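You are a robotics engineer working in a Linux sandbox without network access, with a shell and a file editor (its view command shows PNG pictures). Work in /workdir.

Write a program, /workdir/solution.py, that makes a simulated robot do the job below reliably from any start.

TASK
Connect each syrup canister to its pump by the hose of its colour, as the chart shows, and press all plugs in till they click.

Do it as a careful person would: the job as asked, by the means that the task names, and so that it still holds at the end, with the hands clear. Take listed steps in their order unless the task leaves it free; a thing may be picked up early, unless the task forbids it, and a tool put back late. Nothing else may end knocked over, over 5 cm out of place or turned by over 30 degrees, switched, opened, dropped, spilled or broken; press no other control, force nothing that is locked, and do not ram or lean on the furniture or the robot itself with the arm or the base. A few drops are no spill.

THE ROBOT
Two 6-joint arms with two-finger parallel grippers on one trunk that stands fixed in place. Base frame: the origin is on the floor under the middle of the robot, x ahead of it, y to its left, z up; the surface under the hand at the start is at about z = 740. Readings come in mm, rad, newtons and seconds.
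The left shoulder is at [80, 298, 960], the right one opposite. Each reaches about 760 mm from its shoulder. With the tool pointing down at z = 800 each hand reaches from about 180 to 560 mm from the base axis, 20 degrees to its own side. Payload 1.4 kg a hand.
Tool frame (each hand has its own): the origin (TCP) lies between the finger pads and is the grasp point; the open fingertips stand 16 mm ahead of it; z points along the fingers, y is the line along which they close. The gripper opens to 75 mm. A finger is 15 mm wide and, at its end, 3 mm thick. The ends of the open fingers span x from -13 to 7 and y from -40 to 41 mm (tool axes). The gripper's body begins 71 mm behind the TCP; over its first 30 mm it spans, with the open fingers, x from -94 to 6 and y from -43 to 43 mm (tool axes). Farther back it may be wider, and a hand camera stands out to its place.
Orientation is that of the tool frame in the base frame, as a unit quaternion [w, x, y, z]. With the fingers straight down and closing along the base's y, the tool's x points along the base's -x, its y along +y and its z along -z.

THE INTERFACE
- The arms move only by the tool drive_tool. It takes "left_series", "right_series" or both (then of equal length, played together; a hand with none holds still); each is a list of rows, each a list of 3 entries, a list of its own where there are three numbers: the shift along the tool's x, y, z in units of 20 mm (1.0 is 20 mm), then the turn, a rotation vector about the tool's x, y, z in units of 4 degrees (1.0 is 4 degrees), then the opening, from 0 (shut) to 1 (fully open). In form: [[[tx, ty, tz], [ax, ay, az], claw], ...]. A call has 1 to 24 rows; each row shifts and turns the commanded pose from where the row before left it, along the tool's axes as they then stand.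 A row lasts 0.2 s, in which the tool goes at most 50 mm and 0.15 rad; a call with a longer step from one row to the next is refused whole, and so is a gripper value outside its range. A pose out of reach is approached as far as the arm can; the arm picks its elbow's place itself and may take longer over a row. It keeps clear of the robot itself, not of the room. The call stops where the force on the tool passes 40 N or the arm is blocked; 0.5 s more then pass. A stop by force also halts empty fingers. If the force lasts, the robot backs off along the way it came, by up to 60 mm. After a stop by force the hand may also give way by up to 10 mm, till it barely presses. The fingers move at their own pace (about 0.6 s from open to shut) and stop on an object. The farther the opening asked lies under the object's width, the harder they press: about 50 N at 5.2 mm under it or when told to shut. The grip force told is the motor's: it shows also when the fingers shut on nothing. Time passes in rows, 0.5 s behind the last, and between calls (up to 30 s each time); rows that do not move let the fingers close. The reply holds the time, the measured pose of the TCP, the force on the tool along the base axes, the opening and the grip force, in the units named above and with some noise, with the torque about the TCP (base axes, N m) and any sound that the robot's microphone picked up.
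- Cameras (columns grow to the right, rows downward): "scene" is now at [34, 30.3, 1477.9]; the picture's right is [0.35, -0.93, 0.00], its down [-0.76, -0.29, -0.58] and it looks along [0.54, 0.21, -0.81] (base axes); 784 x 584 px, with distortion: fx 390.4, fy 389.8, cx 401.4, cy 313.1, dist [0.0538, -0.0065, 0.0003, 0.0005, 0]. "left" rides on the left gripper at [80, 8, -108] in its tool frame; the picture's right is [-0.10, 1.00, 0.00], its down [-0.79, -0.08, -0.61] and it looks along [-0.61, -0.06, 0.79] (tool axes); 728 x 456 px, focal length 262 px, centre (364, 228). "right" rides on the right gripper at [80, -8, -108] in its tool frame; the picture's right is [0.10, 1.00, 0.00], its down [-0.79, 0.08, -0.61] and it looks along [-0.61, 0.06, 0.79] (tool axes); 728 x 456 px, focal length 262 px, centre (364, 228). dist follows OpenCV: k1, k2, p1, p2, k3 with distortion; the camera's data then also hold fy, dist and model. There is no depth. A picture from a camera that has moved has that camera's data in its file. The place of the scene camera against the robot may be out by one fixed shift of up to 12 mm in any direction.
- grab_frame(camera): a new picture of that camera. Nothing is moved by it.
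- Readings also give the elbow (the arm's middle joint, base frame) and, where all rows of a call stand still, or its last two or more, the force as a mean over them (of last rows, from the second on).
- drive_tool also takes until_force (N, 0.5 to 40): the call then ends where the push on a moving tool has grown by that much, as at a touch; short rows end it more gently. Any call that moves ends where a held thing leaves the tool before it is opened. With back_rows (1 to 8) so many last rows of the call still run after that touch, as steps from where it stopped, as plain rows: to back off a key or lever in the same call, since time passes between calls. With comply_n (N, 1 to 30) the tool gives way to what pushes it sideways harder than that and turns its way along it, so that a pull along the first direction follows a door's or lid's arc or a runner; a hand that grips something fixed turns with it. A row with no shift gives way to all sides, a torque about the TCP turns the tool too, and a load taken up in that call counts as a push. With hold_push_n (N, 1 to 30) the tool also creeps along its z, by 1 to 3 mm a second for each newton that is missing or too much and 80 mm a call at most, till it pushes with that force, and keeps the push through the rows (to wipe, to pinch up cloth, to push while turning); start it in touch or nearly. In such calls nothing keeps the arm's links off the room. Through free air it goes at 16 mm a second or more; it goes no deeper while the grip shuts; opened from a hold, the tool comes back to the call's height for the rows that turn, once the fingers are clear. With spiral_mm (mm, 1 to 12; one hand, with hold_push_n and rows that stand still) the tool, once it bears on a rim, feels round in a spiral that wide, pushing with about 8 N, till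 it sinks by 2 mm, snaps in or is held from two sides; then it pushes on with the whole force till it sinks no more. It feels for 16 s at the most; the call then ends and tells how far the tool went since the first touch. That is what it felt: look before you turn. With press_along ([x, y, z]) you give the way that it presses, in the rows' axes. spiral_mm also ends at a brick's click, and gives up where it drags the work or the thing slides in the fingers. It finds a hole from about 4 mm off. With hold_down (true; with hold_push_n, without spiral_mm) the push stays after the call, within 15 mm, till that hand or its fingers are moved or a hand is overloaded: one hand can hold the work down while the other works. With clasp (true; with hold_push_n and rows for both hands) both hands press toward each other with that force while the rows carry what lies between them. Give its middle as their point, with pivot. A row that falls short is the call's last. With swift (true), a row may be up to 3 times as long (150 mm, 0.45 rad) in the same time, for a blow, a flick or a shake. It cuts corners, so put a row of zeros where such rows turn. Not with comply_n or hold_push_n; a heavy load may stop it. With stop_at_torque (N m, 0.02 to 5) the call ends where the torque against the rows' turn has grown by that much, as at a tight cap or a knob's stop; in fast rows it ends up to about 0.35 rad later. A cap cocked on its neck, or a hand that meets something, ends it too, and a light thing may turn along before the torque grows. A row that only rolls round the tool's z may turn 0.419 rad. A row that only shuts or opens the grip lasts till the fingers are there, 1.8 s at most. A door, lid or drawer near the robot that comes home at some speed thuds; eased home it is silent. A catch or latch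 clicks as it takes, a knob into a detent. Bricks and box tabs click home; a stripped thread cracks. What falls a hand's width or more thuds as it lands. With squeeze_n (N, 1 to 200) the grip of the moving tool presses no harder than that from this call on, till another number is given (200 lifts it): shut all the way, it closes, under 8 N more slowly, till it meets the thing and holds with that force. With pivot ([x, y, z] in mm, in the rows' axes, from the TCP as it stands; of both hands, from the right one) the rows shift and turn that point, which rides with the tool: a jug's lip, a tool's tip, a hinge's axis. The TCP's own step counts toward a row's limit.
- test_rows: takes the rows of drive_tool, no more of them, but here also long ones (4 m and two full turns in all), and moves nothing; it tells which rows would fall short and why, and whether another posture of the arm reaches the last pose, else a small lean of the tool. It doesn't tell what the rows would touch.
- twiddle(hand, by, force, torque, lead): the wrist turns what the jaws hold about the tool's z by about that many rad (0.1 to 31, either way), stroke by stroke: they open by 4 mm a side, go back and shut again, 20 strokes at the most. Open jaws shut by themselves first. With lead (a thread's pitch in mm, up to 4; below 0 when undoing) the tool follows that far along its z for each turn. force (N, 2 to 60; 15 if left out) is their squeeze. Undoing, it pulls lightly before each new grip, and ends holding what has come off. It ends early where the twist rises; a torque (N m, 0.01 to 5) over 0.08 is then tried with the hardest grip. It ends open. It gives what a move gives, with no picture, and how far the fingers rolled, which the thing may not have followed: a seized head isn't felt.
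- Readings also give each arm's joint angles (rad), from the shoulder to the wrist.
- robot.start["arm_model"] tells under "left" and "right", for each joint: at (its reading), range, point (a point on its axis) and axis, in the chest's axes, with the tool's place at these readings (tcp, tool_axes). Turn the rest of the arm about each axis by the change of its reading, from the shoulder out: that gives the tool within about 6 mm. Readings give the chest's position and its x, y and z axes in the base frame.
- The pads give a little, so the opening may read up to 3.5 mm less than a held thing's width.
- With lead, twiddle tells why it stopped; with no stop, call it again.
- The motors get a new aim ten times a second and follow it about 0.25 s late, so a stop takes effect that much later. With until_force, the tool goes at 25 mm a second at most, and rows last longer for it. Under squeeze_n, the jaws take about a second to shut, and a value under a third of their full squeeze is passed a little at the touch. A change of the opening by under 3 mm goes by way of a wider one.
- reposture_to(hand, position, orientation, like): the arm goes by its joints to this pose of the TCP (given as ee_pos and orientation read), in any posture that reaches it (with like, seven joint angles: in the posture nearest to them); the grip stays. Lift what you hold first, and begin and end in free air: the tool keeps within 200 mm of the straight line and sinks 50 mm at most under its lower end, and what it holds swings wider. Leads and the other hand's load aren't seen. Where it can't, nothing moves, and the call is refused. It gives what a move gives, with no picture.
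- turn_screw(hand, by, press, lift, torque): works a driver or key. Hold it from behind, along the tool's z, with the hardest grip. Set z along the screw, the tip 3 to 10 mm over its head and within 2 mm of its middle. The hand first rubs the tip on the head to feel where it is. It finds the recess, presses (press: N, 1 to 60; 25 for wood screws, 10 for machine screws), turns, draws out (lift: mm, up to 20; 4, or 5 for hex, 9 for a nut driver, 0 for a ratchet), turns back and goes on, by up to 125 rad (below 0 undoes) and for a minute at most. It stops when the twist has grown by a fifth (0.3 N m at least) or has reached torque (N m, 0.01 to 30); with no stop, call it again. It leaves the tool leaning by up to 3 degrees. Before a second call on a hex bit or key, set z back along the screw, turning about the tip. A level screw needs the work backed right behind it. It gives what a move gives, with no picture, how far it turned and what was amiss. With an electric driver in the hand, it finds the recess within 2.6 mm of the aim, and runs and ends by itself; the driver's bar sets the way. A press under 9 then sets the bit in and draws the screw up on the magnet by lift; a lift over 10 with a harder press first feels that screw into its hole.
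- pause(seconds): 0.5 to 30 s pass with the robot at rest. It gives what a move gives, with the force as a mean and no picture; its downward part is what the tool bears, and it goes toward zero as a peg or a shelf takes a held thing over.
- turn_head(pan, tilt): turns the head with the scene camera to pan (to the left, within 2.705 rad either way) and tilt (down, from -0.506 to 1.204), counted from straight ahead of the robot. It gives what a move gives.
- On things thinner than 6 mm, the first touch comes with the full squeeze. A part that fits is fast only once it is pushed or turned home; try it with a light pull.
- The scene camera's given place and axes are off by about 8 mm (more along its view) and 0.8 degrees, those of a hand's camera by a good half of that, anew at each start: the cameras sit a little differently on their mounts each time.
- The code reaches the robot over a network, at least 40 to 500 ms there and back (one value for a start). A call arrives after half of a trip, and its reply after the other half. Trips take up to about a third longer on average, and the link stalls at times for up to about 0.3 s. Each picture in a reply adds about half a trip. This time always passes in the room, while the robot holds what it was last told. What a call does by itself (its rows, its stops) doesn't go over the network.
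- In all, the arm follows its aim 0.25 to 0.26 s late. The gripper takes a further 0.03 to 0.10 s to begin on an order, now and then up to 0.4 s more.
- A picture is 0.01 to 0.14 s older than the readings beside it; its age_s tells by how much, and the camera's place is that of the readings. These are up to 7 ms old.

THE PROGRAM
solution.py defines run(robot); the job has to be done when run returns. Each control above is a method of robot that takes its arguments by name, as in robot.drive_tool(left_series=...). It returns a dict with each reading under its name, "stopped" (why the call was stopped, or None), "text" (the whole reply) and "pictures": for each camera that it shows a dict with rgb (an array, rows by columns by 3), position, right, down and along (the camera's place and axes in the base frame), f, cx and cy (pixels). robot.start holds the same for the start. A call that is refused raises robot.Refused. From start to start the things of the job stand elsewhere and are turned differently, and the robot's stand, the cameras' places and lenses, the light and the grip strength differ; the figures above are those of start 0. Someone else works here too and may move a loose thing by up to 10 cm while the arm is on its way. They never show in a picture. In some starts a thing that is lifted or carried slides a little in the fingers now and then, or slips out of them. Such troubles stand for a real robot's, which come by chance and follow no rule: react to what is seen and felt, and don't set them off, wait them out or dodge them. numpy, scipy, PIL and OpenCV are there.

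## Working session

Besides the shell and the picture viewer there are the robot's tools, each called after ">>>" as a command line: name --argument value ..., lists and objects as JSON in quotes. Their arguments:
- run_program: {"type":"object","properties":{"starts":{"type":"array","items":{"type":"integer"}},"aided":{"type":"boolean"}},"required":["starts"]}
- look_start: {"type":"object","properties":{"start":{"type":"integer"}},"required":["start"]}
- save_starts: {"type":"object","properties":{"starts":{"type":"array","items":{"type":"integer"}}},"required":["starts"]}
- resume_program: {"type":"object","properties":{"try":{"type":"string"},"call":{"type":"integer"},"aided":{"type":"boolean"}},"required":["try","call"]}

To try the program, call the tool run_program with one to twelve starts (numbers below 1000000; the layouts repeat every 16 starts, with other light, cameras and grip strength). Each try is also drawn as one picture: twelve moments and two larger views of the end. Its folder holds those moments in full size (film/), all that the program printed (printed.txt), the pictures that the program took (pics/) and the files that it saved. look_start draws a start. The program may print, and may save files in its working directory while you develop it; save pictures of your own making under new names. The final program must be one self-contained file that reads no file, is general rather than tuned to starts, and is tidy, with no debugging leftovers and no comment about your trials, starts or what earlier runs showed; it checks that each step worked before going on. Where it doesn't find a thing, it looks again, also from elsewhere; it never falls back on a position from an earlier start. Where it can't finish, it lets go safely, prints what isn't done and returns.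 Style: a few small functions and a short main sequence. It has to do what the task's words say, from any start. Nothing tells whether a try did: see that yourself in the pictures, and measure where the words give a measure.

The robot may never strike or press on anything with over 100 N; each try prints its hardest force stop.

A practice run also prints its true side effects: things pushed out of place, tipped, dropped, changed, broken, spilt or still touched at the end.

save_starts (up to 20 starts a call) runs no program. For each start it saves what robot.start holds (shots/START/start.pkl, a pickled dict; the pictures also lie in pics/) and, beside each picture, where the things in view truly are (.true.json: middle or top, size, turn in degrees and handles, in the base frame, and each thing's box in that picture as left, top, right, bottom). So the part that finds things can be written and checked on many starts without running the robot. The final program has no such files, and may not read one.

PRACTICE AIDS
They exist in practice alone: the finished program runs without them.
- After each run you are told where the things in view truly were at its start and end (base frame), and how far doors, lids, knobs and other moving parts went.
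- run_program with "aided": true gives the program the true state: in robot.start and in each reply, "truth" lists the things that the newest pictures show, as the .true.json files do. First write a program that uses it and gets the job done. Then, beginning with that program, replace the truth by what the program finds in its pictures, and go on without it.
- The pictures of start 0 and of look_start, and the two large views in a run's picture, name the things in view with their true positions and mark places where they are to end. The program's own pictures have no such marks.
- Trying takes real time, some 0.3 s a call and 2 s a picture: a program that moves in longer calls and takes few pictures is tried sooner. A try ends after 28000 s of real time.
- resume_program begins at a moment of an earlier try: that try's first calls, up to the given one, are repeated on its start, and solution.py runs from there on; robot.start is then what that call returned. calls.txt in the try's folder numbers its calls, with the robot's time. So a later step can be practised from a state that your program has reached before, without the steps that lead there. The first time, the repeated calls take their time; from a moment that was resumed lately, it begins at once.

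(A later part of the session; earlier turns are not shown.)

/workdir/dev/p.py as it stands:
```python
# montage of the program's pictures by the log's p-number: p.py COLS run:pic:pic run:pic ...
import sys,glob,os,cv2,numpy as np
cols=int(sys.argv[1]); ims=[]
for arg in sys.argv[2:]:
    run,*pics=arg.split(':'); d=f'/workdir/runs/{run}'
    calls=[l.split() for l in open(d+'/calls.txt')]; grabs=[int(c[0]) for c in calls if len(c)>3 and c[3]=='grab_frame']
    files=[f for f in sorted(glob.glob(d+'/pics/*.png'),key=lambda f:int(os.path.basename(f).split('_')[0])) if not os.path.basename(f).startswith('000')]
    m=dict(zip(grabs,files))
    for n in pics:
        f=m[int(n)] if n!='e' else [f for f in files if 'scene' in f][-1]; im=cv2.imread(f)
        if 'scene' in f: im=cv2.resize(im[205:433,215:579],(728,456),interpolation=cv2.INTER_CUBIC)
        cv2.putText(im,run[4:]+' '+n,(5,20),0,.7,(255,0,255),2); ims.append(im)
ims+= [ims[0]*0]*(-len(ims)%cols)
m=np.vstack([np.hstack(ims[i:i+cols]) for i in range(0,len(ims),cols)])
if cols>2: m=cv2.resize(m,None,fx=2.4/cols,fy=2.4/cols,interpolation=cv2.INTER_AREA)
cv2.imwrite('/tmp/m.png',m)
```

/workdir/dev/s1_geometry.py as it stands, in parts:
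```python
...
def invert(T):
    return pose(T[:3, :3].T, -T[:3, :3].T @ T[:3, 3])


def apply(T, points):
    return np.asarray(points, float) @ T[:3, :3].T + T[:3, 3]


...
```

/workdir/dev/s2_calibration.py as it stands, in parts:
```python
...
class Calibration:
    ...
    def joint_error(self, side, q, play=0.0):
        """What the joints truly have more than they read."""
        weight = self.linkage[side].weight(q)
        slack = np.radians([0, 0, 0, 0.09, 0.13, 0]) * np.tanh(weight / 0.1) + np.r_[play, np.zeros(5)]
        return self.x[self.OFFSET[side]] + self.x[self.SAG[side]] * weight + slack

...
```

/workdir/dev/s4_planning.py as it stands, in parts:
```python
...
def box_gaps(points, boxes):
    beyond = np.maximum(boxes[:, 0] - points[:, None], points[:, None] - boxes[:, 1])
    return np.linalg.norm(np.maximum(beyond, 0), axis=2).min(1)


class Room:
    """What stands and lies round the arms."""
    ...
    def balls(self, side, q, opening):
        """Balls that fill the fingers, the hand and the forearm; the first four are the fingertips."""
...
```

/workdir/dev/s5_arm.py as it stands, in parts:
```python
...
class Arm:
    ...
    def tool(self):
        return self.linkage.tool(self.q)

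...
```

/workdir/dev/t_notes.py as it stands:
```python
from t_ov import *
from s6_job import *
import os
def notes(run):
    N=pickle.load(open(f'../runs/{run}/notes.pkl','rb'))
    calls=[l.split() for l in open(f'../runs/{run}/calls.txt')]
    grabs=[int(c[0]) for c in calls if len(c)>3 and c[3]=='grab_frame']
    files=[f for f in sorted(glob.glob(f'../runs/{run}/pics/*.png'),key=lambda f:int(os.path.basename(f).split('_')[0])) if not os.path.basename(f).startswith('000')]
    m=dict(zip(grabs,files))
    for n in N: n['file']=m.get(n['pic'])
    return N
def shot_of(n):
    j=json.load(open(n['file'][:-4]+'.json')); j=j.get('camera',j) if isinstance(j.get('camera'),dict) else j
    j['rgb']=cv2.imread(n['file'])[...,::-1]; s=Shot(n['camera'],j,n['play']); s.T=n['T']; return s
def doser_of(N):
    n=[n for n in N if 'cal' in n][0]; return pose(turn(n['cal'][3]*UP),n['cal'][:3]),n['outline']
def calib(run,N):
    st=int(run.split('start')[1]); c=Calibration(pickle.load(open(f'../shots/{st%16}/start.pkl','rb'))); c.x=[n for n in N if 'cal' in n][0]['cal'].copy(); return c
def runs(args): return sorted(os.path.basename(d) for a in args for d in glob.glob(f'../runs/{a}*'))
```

```bash
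cd /workdir/dev; cat > t_blk.py <<'EOF'
from t_notes import *
run='016_start9'; N=notes(run); c=calib(run,N); room=Room(c)
D=c.doser; print(D[:3,3],np.degrees(c.x[3]))
for r in ([-0.469,0.534,2.337,0.764,1.126,0.175],[-0.555,0.663,2.267,0.843,0.991,-0.087],[-0.494,0.632,2.229,0.925,1.108,0.105],[-0.485,0.536,2.358,0.726,1.056,0.265]):
    r=np.array(r); q=r+c.joint_error('left',r); T=c.linkage['left'].tool(q)
    C,R,P=room.balls('left',q,34)
    L=apply(invert(D),C)
    g=box_gaps(L,HOUSING[None])-R; o=box_gaps(C,ROBOT)-R
    pl=box_gaps(L,np.array([MARKS[n]+[[-7,-7,0],[7,7,32]] for n in range(6)]))-R
    print('tcp',T[:3,3].round(),'z',T[:3,2].round(2),'x',T[:3,0].round(2),'housing',g.argmin(),g.min().round(1),'robot',o.argmin(),o.min().round(1),'plugs',pl.argmin(),pl.min().round(1))
    # doser's front top edge and plugs in the tool frame
    E=apply(invert(T)@D,np.array([[-51,y,0] for y in (172,140,110,80,50)])); print(E.round().tolist())
    E=apply(invert(T)@D,MARKS[:3]+30*UP); print('  plug tops',E.round().tolist())
EOF
python3 t_blk.py; cd ..; python3 dev/p.py 2 016_start9:360 016_start9:364
```

```text
[345.12 169.74 798.6 ] 0.002772915383101169
tcp [209. 288. 796.] z [-0.21 -0.59 -0.78] x [-0.66 -0.51  0.56] housing 11 9.9 robot 0 20.6 plugs 19 42.0
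[[-82.0, -28.0, -51.0], [-65.0, -48.0, -33.0], [-50.0, -67.0, -15.0], [-35.0, -86.0, 3.0], [-20.0, -105.0, 20.0]]
  plug tops [[-82.0, -93.0, -67.0], [-54.0, -129.0, -34.0], [-26.0, -164.0, -1.0]]
tcp [211. 291. 796.] z [-0.15 -0.74 -0.66] x [-0.73 -0.36  0.57] housing 11 7.8 robot 4 23.3 plugs 15 45.1
[[-78.0, -27.0, -51.0], [-66.0, -45.0, -28.0], [-56.0, -62.0, -6.0], [-45.0, -79.0, 16.0], [-34.0, -96.0, 38.0]]
  plug tops [[-87.0, -93.0, -55.0], [-66.0, -125.0, -14.0], [-46.0, -157.0, 27.0]]
tcp [209. 292. 807.] z [-0.28 -0.66 -0.7 ] x [-0.62 -0.43  0.66] housing 11 9.6 robot 0 18.1 plugs 19 43.6
[[-80.0, -29.0, -51.0], [-66.0, -49.0, -30.0], [-53.0, -67.0, -10.0], [-40.0, -86.0, 10.0], [-27.0, -104.0, 29.0]]
  plug tops [[-78.0, -95.0, -65.0], [-53.0, -129.0, -28.0], [-29.0, -164.0, 9.0]]
tcp [218. 279. 797.] z [-0.15 -0.63 -0.76] x [-0.59 -0.56  0.58] housing 11 6.5 robot 8 26.3 plugs 19 44.6
[[-79.0, -28.0, -52.0], [-61.0, -45.0, -32.0], [-44.0, -61.0, -13.0], [-27.0, -77.0, 6.0], [-10.0, -93.0, 25.0]]
  plug tops [[-73.0, -94.0, -62.0], [-42.0, -124.0, -26.0], [-10.0, -154.0, 9.0]]
```

View /tmp/m.png

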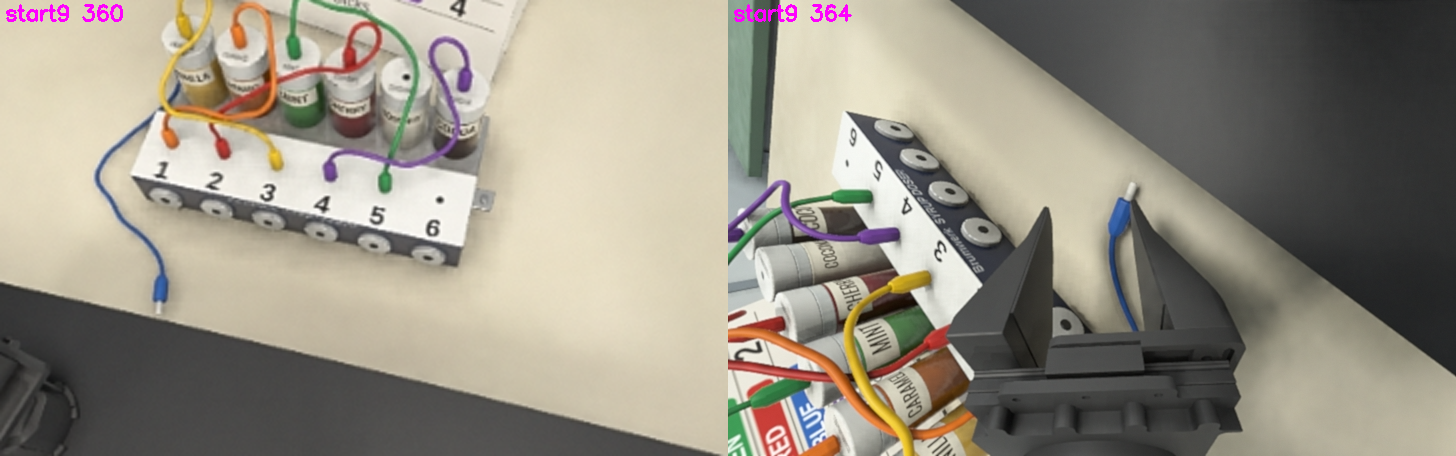

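```bash
cd /workdir/dev; cat t_err.py; python3 t_err.py 016 2>&1 | cut -c1-200
```

```text
from t_notes import *
import re
np.set_printoptions(precision=1,suppress=True,linewidth=200)
def true_doser(run):
    N=notes(run); D,out=doser_of(N); S=apply(D,MARKS[:12]); d=[]
    for t in N[-1]['truth']:
        if t['name'].endswith('plug') and t['tilt']<4:
            e=np.array(t['centre'])-S-7.5*UP; k=np.linalg.norm(e,axis=1).argmin()
            if np.linalg.norm(e[k])<25: d.append(e[k])
    return np.mean(d,0)
if __name__=='__main__':
 for run in sorted(os.path.basename(d) for a in sys.argv[1:] for d in glob.glob(f'../runs/{a}*')):
    N=notes(run); D,out=doser_of(N); off=true_doser(run)
    txt=open(f'../runs/{run}/printed.txt').read().split('\n')
    for i,n in enumerate(N):
        if n['tag']=='hover':
            P=n['tool']@n['held']
            tr=[t for t in n['truth'] or [] if t['name']==n['colour']+' hose plug']
            if not tr: continue
            t=min(tr,key=lambda t:np.linalg.norm(np.array(t['centre'])-P[:3,3]))
            err=(np.array(t['centre'])-off-P[:3,3])@P[:3,:3]
            line=[l for l in txt if ' p%d press'%n['pic'] in l]; probes=len([l for l in txt if ' p%d probe'%n['pic'] in l])
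            print(run[4:],n['pic'],n['colour'][:3],n['camera'][0],'err',err,'tilt',t['tilt'],'probes',probes,'|',re.sub(' +',' ',line[-1].split('press')[1].split(']')[0]),'ok' if 'True' in line[-1] else 'FAIL')
start11 64 red l err [-2.2  0.5  1.1] tilt 2 probes 1 |  9 [ 1.02 -2.04 13.36 ok
start11 86 red l err [-0.  -1.2  0.2] tilt 2 probes 2 |  11 [ 2.24 -1.55 12.55 ok
start11 114 yel l err [-2.5  0.7  1.3] tilt 2 probes 1 |  9 [ 3.9 -0.33 12.44 ok
start11 134 yel l err [-4.  -0.9  0.8] tilt 6 probes 1 |  16 [ 4.09 -2.08 12.55 ok
start11 190 blu r err [5.8 1.6 1.4] tilt 1 probes 5 |  11 [-4.03 -1.7 15.84 ok
start11 227 blu l err [ 0.6 -0.7 -0.5] tilt 3 probes 1 |  11 [ 3.49 -0.43 12.75 ok
start11 271 ora l err [-4.1  0.9  0.9] tilt 1 probes 1 |  9 [ 2.62 -2.82 12.72 ok
start11 291 ora l err [-3.6 -0.4 -0.8] tilt 6 probes 1 |  16 [ 0.44 -2.69 13.31 ok
start11 395 gre r err [5.  0.9 1.8] tilt 5 probes 1 |  19 [11.07 -1.47 8.42 FAIL
start11 493 gre l err [0.6 1.1 1.4] tilt 1 probes 3 |  11 [ 2.4 1.35 12.35 ok
start11 521 gre l err [ 0.5 -2.  -0.5] tilt 2 probes 2 |  13 [ 0.11 -0.07 12.7  ok
start13 71 gre r err [-4.9 -1.1  0. ] tilt 1 probes 1 |  9 [ 1.61 0.47 12.54 ok
start13 94 gre r err [-1.6  0.9 -0.3] tilt 2 probes 1 |  11 [-0.02 -1.42 11.83 ok
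start13 120 yel l err [-0.9 -1.6  1.1] tilt 2 probes 1 |  9 [ 3.43 3.72 12.38 ok
start13 140 yel l err [-1.1  1.5 -1. ] tilt 3 probes 11 |  11 [ 7.66 1.72 11.32 ok
start13 272 blu l err [-5.9 -1.7  0.7] tilt 1 probes 7 |  11 [ 3.1 3.37 12.16 ok
start13 330 gre r err [-5.1 -0.7  1.2] tilt 10 probes 1 |  16 [ 4.71 0.47 11.12 ok
start13 386 ora r err [ 2.1 -0.2  0.3] tilt 1 probes 1 |  11 [ 2.24 -0.45 12.73 ok
start13 421 ora r err [-2.7  2.4 -0.5] tilt 3 probes 1 |  11 [ 0.9 -0.96 12.89 ok
start13 459 red l err [-1.2 -2.   0.9] tilt 1 probes 1 |  9 [ 5.41 2.33 12.56 ok
start13 480 red l err [-3.8  1.7 -1.8] tilt 2 probes 1 |  11 [ 1.87 3.26 11.91 ok
start13 517 gre r err [-0.6 -1.4  0.8] tilt 7 probes 1 |  13 [ 1.25 0.54 10.78 ok
start13 615 blu r err [-5.2  0.2  0.7] tilt 6 probes 1 |  9 [ 3.54 0.98 12.21 ok
start13 637 blu l err [-9.2  1.6 -1.6] tilt 1 probes 7 |  11 [ 4.4 5.47 11.97 ok
start14 60 red l err [-2.   0.2  0.9] tilt 1 probes 1 |  9 [ 1.99 0.24 13.94 ok
start14 81 red l err [-7.9 -1.4  0.5] tilt 6 probes 12 |  16 [10.76 0.62 11.61 ok
start14 143 gre r err [1.5 1.7 2.5] tilt 5 probes 1 |  11 [ 2.57 -2.49 12.27 ok
start14 168 gre r err [-1.9 -0.2 -0.7] tilt 0 probes 2 |  9 [ 1.42 0.14 10.59 ok
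start14 266 ora r err [-6.3 -0.7  2.5] tilt 2 probes 1 |  13 [ 2.78 -2.42 13.27 ok
start14 298 ora l err [-4.1 -0.1 -0.4] tilt 1 probes 1 |  9 [ 2.9 -0.1 12.86 ok
start14 398 blu l err [0.3 0.6 1.2] tilt 3 probes 1 |  11 [ 4.14 1.56 12.75 ok
start14 428 blu r err [-0.6 -0.6  0. ] tilt 2 probes 1 |  19 [ 2.67 -1.69 12.98 ok
start14 455 yel l err [-2.4  0.7  1.5] tilt 3 probes 1 |  9 [ 3.16 1.9 12.68 ok
start14 480 yel l err [-3.4  0.3  0. ] tilt 2 probes 1 |  9 [ 0.3 -2.07 13.13 ok
start4 117 red l err [-2.6  0.2  1.5] tilt 4 probes 1 |  9 [ 5.15 -0.57 12.24 ok
start4 142 red l err [-0.8 -0.9  0.4] tilt 1 probes 1 |  9 [ 1.88 -0.69 12.54 ok
start4 205 gre r err [-1.4  1.   1.6] tilt 3 probes 1 |  13 [ 2.89 -0.34 12.19 ok
start4 243 gre l err [-0.3 -0.2 -0.1] tilt 2 probes 1 |  9 [ 1.36 1.27 12.84 ok
start4 265 blu l err [-1.8 -0.6  0.8] tilt 1 probes 1 |  9 [ 3.75 1.5 13.52 ok
start4 288 blu l err [-0.  -1.2  0.4] tilt 5 probes 1 |  13 [ 2.51 1.35 11.75 ok
start4 342 ora l err [-1.8  0.2  1.6] tilt 0 probes 1 |  9 [ 1.91 -0.6 13.26 ok
start4 371 ora l err [ 2.7  0.2 -0.2] tilt 11 probes 11 |  19 [ 0.19 0.51 13.61 ok
start4 453 yel l err [ 0.3 -1.   1.4] tilt 2 probes 1 |  9 [-0.04 2.78 12.95 ok
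start4 473 yel l err [-2.2  0.7  0. ] tilt 2 probes 1 |  13 [ 1.29 -0.66 13.61 ok
start6 64 yel l err [-0.5  1.1  0.3] tilt 1 probes 1 |  11 [ 1.3 0.77 11.84 ok
start6 89 yel l err [-3.4 -2.1 -0.4] tilt 1 probes 2 |  11 [ 0.48 0.92 10.74 ok
start6 115 gre r err [2.8 2.5 1.4] tilt 3 probes 1 |  9 [ 3.54 -3.18 12.17 ok
start6 138 gre r err [-0.7 -1.4 -0.3] tilt 2 probes 1 |  13 [ 1.99 -0.51 12.43 ok
start6 164 blu l err [ 5.8 -0.2  1.9] tilt 1 probes 1 |  11 [ 2.44 1.42 10.73 ok
start6 220 blu r err [ 2.1 -1.7 -0.5] tilt 3 probes 1 |  11 [ 2.09 -1.67 12.03 ok
start6 248 yel l err [-4.  -1.4 -0.3] tilt 11 probes 5 |  16 [ 0.52 -0.05 12.26 ok
start6 334 ora r err [-4.9  2.3  2.1] tilt 2 probes 1 |  11 [ 1.38 -2.1 13.12 ok
start6 356 ora l err [-4.4 -1.3  0.2] tilt 4 probes 2 |  13 [ 1.72 -0.55 12.35 ok
start6 381 red l err [-2.6  1.   1. ] tilt 4 probes 1 |  9 [ 2.45 1.5 11.96 ok
start6 404 red l err [ 1.6 -2.3  0.5] tilt 4 probes 2 |  13 [ 0.02 0.14 12.36 ok
start6 454 gre r err [3.6 2.  0.7] tilt 3 probes 2 |  9 [ 0.31 -1.62 12.98 ok
start6 499 gre r err [0.8 4.  3.1] tilt 22 probes 16 |  5 [-3.01 -2.74 0.58 FAIL
start6 569 gre r err [-5.9  3.3  6.5] tilt 59 probes 1 |  19 [10.23 0.25 10.91 FAIL
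start9 64 gre r err [-1.9 -0.3  1.5] tilt 3 probes 1 |  9 [ 2.76 -0.21 12.9  ok
start9 90 gre l err [-2.2 -1.6  0.1] tilt 2 probes 1 |  9 [ 2.44 0.52 13.3  ok
start9 114 pur r err [-2.8  0.4  2.1] tilt 5 probes 3 |  13 [ 4.77 -1.02 11.35 ok
start9 148 pur l err [ -88.4 -116.6  111.1] tilt 2 probes 4 |  11 [-0.01 1.3 12.73 ok
start9 192 red l err [-1.4 -1.7  0.5] tilt 5 probes 1 |  9 [ 2.6 0.83 12.73 ok
start9 216 red l err [-2.2  0.1 -0.9] tilt 4 probes 1 |  11 [ 2.76 2.16 12.13 ok
start9 239 ora r err [-2.1 -1.1  0. ] tilt 3 probes 1 |  13 [ 3.15 -0.75 13.62 ok
start9 265 ora l err [-2.3 -1.3  1. ] tilt 13 probes 1 |  9 [ 5.31 1.15 12.76 ok
start9 322 yel r err [-2.  -0.5  0.9] tilt 6 probes 1 |  16 [ 3.06 -0.37 13.3  ok
start9 350 yel l err [-3.6 -0.3 -0.5] tilt 3 probes 1 |  11 [ 3.37 -0.22 12.98 ok
start9 545 blu l err [-1.6 -1.   0.4] tilt 4 probes 1 |  13 [ 1.72 0.33 13.44 ok
start9 569 blu r err [-2.3 -0.  -1. ] tilt 1 probes 1 |  11 [ 0.81 -0.88 14.14 ok
```

```bash
cd /workdir; grep -h -B8 "does not hold a plug\|in the way of" runs/016_start{4,11,13}/printed.txt | grep -v "stops so far\|candidate\|side view" | cut -c1-150 | sed 's/  */ /g' | grep -v revised | head -60; echo; for s in 4 6 9 11 13 14; do grep -h "revised\| down\| shut" runs/016_start$s/printed.txt | grep -B1 -A1 " down" | grep -v '^--' | paste - - - | sed 's/.*Plan(\([a-zA-Z]* [a-z]* a[-0-9]*\).* g \([0-9.]*\) open \([0-9]*\) roll \([-0-9]*\).*down\(.*\]\).*shut\(.*\)/\1 g\2 o\3 r\4 \5 \6/' | awk '{split($4,a,"g"); if (a[2]>=1.5) print}' | sed 's/  */ /g'; done
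```

```text
 truth left [([302.0, -214.0, 746.0], -78.0, 90), ([581.0, -156.0, 746.0], -78.0, 90)]
 truth left [([302.0, -214.0, 746.0], -78.0, 90), ([581.0, -156.0, 746.0], -78.0, 90)]
 354 c156 p156 top view Plug([ 292.7 -217.1 744.5] yaw -169 dip -1 q 0.87)
 366 c165 p156 down [-0.71 -0.34 1.34]
 367 c166 p156 shut 0.0 [ 0.39 -3.86 6.89]
the left hand does not hold a plug: its opening is 0.0 mm
--
 truth left [([303.0, -226.0, 746.0], -75.0, 90), ([581.0, -156.0, 746.0], -78.0, 90)]
 687 c309 p309 top view Plug([ 293.5 -229.4 744.5] yaw -165 dip -1 q 0.88)
 698 c318 p309 down [ 1.76 -1.36 2.38]
 699 c319 p309 shut 11.9 [ 1.57 -0.61 0.85]
 701 c320 p309 landing -1 [-145. -59. 228.] 19.8
the left hand does not hold a plug: its opening is 0.2 mm
--
 790 c398 p395 press 5 [ 1.1 -2.19 3.52] [-1.0, 2.5, 7.8] False
 791 c399 p395 press 9 [ 0.55 -4.21 5.08] [-4.7, -5.7, 11.5] False
 792 c400 p395 press 9 [ 0.78 -4.85 5.32] [-4.5, -5.2, 11.5] False
 793 c401 p395 press 11 [ 1.29 -4.24 5.75] [-3.3, -1.6, 13.3] False
 794 c402 p395 press 13 [ 1.96 -3.72 6.03] [-4.2, 0.9, 13.1] False
 795 c403 p395 press 16 [ 6.67 -2.68 7.41] [-7.2, -4.9, 17.1] False
 796 c404 p395 press 19 [11.07 -1.47 8.42] [-6.8, 0.9, 18.0] False
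 805 c411 p395 regrip [7.51 0.94 6.86] 0.0
the right hand does not hold a plug: its opening is 0.0 mm
 truth scene [([276.0, 305.0, 747.0], 42.0, 89), ([485.0, 106.0, 811.0], 62.0, 108)]
 816 c416 p416 survey {1: 'red', 9: 'red', 2: 'yellow', 6: 'yellow', 5: 'blue', 10: 'blue', 0: 'orange', 7: 'orange', 3: 'purple', 11: 'purple', 4: '
 816 c416 p416 UNPLUG green 4 Plan(STAGE right a55 cost 0.9 g 0.0 open 26 roll 0 s 0.4 goal [283. 73.] dir 134)
 833 c424 p416 gripped 3.3
the right hand does not hold a plug: its opening is 3.3 mm
--
 985 c542 p533 down [-0.3 -4.02 8.08]
something lies in the way of the fingers
--
 1010 c559 p551 down [ 1.08 -1.02 4.91]
 1011 c560 p551 shut 8.7 [ 1.94 -2.36 6.16]
the right hand does not hold a plug: its opening is 8.7 mm
--
 1042 c581 p572 down [ 4.9 -8.65 1.38]
 1048 c582 p572 shut 24.3 [ 3.91 -7.9 2.23]
the right hand does not hold a plug: its opening is 24.3 mm

direct left a60 g3.1 o26 r25 [-0.71 -0.34 1.34] 0.0 [ 0.39 -3.86 6.89]
direct left a60 g3.1 o26 r25 [ 1.76 -1.36 2.38] 11.9 [ 1.57 -0.61 0.85]
direct left a60 g2.5 o22 r-25 [ 0.42 -0.81 1.19] 11.2 [ 0.37 -0.45 1.43]
direct right a60 g3.1 o34 r0 [-1.12 -0.44 -0.99] 12.0 [-0.07 0.73 -1.02]
direct left a55 g1.5 o26 r0 [-0.75 -0.87 -0.73] 12.0 [-0.66 -0.79 -0.62]
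direct left a55 g1.5 o44 r39 [-0.12 -0.1 1.14] 12.3 [ 1.48 -1.17 2.41]
direct left a50 g2.1 o44 r26 [-0.6 0.99 -1.85] 11.9 [ 0.41 -0.01 -1.37]
direct right a55 g1.6 o22 r0 [ 1.52 2.23 -0.34] 12.2 [ 1.53 2.32 -0.14]
direct right a60 g1.7 o26 r-13 [ 2.14 -0.47 1.07] 12.5 [1.75 0.03 1.07]
direct left a50 g2.8 o48 r-9 [ 2.11 -2.06 -0.71] 12.4 [ 2.2 -1.58 -0.9 ]
direct right a60 g4.4 o30 r13 [-1.18 1.63 -0.54] 11.4 [0.69 0.45 0.02]
direct right a55 g2.8 o30 r-13 [-1.68 -0.55 1.96] 12.4 [-1.39 -0.2 1.01]
direct right a55 g3.4 o30 r-45 [-1.1 0.32 2.16] 12.3 [11.94 6.99 0.42]
```

```bash
cd /workdir; for f in runs/01[2-6]*/printed.txt; do grep -v "stops so far: .*N'\]$\|truth" $f | grep -A7 " regrip" | grep -v '^--' | awk -v f=$f '/regrip/{printf "\n%s ", substr(f,6,12)} /regrip|press|SEATED|hold|click/{s=$0; sub(/^ *[0-9]+ c[0-9]+ p[0-9]+ /,"",s); sub(/\] \[.*\]/,"]",s); gsub(/ +/," ",s); printf "%s; ", s}'; done | cut -c1-260; echo; cd dev; cat t_dep.py | head -20
```

```text
016_start11/ regrip [-0.04 0.2 7.42] 11.7; press 9 [ 0.3 -2.78 8.17] False; press 11 [ 0.49 -1.54 8.78] False; press 13 [ 0.69 -1.38 9.21] False; press 16 [ 0.44 -2.69 13.31] True; SEATED orange 7; 
016_start11/ regrip [7.51 0.94 6.86] 0.0; the right hand does not hold a plug: its opening is 0.0 mm; the right hand does not hold a plug: its opening is 3.3 mm; 
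016_start14/ regrip [0.53 0.79 6.94] 12.0; press 9 [ 1.42 0.14 10.59] True; SEATED green 8; 
016_start6/p regrip [3.54 0.67 8.16] 0.1; the right hand does not hold a plug: its opening is 0.1 mm; 
016_start9/p regrip [ 0.58 -0.46 8.01] 12.5; press 9 [-0.16 1.56 10.13] False; press 11 [-0.01 1.3 12.73] True; SEATED purple 11; 
016_start9/p regrip [4.61 1.22 6.17] 12.9; press 9 [ 5.31 1.15 12.76] True; SEATED orange 7; 

import sys,re,glob,numpy as np
for run in sys.argv[1:]:
  for d in sorted(glob.glob(f'/workdir/runs/{run}*')):
    cur=''
    for l in open(d+'/printed.txt'):
        m=re.match(r'\s*(\d+) c(\d+) p(\d+) (\w+) ?(.*)',l)
        if not m: continue
        tag,rest=m.groups()[3:]
        if tag=='hover': 
            if cur: print(cur)
            cur=d[-7:]+' p'+m.group(3)+' out'+rest.split()[-1]
        if tag=='probe': cur+=' |'
        if tag=='press':
            v=np.array(re.search(r'\[([^\]]*)\]',rest).group(1).split(),float); cur+=' %s%.1f%s'%('' if rest.split()[0]=='5' else rest.split()[0]+':',v[2],'*' if 'True' in rest else '')
    print(cur)
```

```bash
cd /workdir; for f in runs/016*/printed.txt; do grep -v "stops so far: .*N'\]$\|truth" $f | grep -B8 " regrip" | grep -v '^--' | awk -v f=$f '/regrip|press|probe/{s=$0; sub(/^ *[0-9]+ c[0-9]+ p[0-9]+ /,"",s); sub(/\] \[.*\]/,"]",s); gsub(/ +/," ",s); gsub(/press |False/,"",s); printf "%s; ", s} /regrip/{printf "\n"} '; done | cut -c1-330; python3 dev/t_dep.py 016 | awk 'length>62' | cut -c1-200
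```

```text
probe [1.5 0. ]; 5 [ 0.02 -0.92 7.7 ] ; 9 [ 0.2 -1.78 8.18] ; 11 [-0.11 -1.63 8.43] ; 13 [ 0.38 -1.37 9.11] ; 16 [ 0.14 -2.37 9.79] ; 19 [ 0.51 -2.19 10.06] ; regrip [-0.04 0.2 7.42] 11.7; 
probe [1.5 0. ]; 5 [ 1.1 -2.19 3.52] ; 9 [ 0.55 -4.21 5.08] ; 9 [ 0.78 -4.85 5.32] ; 11 [ 1.29 -4.24 5.75] ; 13 [ 1.96 -3.72 6.03] ; 16 [ 6.67 -2.68 7.41] ; 19 [11.07 -1.47 8.42] ; regrip [7.51 0.94 6.86] 0.0; 
5 [3.27 1.58 2.15] ; probe [-0.06 -1.45]; 5 [ 0.95 -2.37 7.16] ; 9 [ 1.41 -2.3 10.16] ; 11 [ 1.59 -2.41 11.27] ; 13 [ 1.88 -2.08 11.61] ; 16 [ 2.35 -1.54 13.29] ; 19 [ 2.62 -1.18 13.65] ; regrip [0.53 0.79 6.94] 12.0; 
probe [1.5 0. ]; 5 [ 3.73 -0.19 4. ] ; 9 [ 5.83 -1.74 6.38] ; 9 [ 8.09 -0.57 9.69] ; 11 [ 8.09 -1.02 10.04] ; 13 [ 8.57 -0.84 10.33] ; 16 [ 9.28 -0. 10.56] ; 19 [10.23 0.25 10.91] ; regrip [3.54 0.67 8.16] 0.1; 
5 [ 5.51 -1.35 1.91] ; probe [-2.87 -1.1 ]; 5 [-4.14 -0.53 6.88] ; 9 [-3.7 0.48 8.88] ; 11 [-4.53 1.57 9.11] ; 13 [-4.27 0.95 9.59] ; 16 [-4.01 0.78 10.32] ; 19 [-3.57 0.61 11.1 ] ; regrip [ 0.58 -0.46 8.01] 12.5; 
probe [1.5 0. ]; 5 [5.88 0.6 3.43] ; 9 [ 5.9 -0.45 6.05] ; 9 [ 6.23 -0.33 6.53] ; 11 [ 6.21 -0.41 6.37] ; 13 [ 6.45 -0.18 7.44] ; 16 [6.75 0.27 9.51] ; 19 [ 6.89 0.9 10.72] ; regrip [4.61 1.22 6.17] 12.9; 
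start11 p190 out1.0 | 2.1 | 2.1 | 1.7 | 1.9 | 8.3 9:11.7 11:15.8*
start11 p291 out0.5 | 7.7 9:8.2 11:8.4 13:9.1 16:9.8 19:10.1 9:8.2 11:8.8 13:9.2 16:13.3*
start11 p363 out1.25 | 2.0 | 8.1 9:10.6 11:10.9 13:12.0 16:16.6*
start11 p395 out0.75 | 3.5 9:5.1 9:5.3 11:5.8 13:6.0 16:7.4 19:8.4
start13 p140 out-0.5 | -0.4 | -0.6 | -0.7 | -0.7 | -0.5 | -0.5 | -0.3 | -0.7 | -0.8 | -0.5 | 5.6 9:7.7 11:11.3*
start13 p272 out1.0 | 0.3 | 0.2 | -0.2 | 0.2 | 0.4 | 0.1 | 7.3 9:8.6 11:12.2*
start13 p637 out-0.5 | -0.4 | -0.3 | -0.7 | -0.6 | -0.5 | -0.6 | 6.2 9:7.7 11:12.0*
start14 p81 out-1.5 | -0.1 | -0.1 | -0.1 | -0.3 | 0.2 | -0.3 | -0.1 | -0.1 | -0.3 | 0.0 | -0.1 | 5.8 9:7.5 11:8.2 13:8.7 16:11.6*
start14 p168 out0.0 | 2.1 | 7.2 9:10.2 11:11.3 13:11.6 16:13.3 19:13.7 9:10.6*
start14 p229 out-0.25 | 1.9 | 1.5 | 1.5 | 7.3 9:10.4 11:11.0 13:14.7*
start14 p330 out8.5 | 1.7 | 1.5 | 1.8 | 1.8 | 1.2 | 1.5 | 1.5 | 1.7 | 1.5 | 1.6 | 1.8 | 1.5 | 1.5 | 7.5 9:9.6 11:10.5 13:14.2*
start14 p428 out-1.25 | 7.5 9:8.5 11:9.3 13:9.6 16:10.2 19:13.0*
_start4 p371 out2.75 | 1.4 | 1.4 | 1.7 | 1.2 | 1.7 | 1.3 | 1.5 | 1.8 | 1.4 | 1.3 | 5.2 9:7.2 9:7.6 11:7.7 13:7.9 16:9.1 19:13.6*
_start6 p248 out1.75 | 1.1 | 0.8 | 0.7 | 0.8 | 4.9 9:6.7 9:6.9 11:6.8 13:6.8 16:12.3*
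_start6 p499 out1.25 | -0.3 | 0.1 | -0.2 | 0.1 | 0.0 | -0.1 | -0.0 | 0.2 | -0.0 | 0.9 | 0.6 | 0.0 | 0.1 | 0.3 | 0.4 | 0.6
_start6 p569 out-2.5 | 4.0 9:6.4 9:9.7 11:10.0 13:10.3 16:10.6 19:10.9
_start9 p148 out-1.0 | 2.1 | 2.0 | 1.9 | 6.9 9:8.9 11:9.1 13:9.6 16:10.3 19:11.1 9:10.1 11:12.7*
_start9 p265 out0.0 | 3.4 9:6.0 9:6.5 11:6.4 13:7.4 16:9.5 19:10.7 9:12.8*
```

```bash
cd /workdir; grep -c "held thing left" runs/01[0-6]*/printed.txt | grep -v ":0"; grep "survey" runs/016_start6/printed.txt | awk '{printf "%s:%s ", $1,$3}'; python3 dev/p.py 3 016_start6:177:188:202:419:439:472:487:557:e
```

```text
runs/016_start6/printed.txt:6
122:p52 173:p74 229:p102 272:p124 317:p149 371:p177 388:p182 434:p202 449:p207 498:p230 580:p273 630:p298 675:p323 720:p344 777:p370 821:p390 874:p419 913:p439 965:p466 1015:p487 1158:p557 1207:p587 1228:p596 1250:p605 1272:p614 1293:p623 1316:p632 1343:p643 1364:p652 1391:p663 
```

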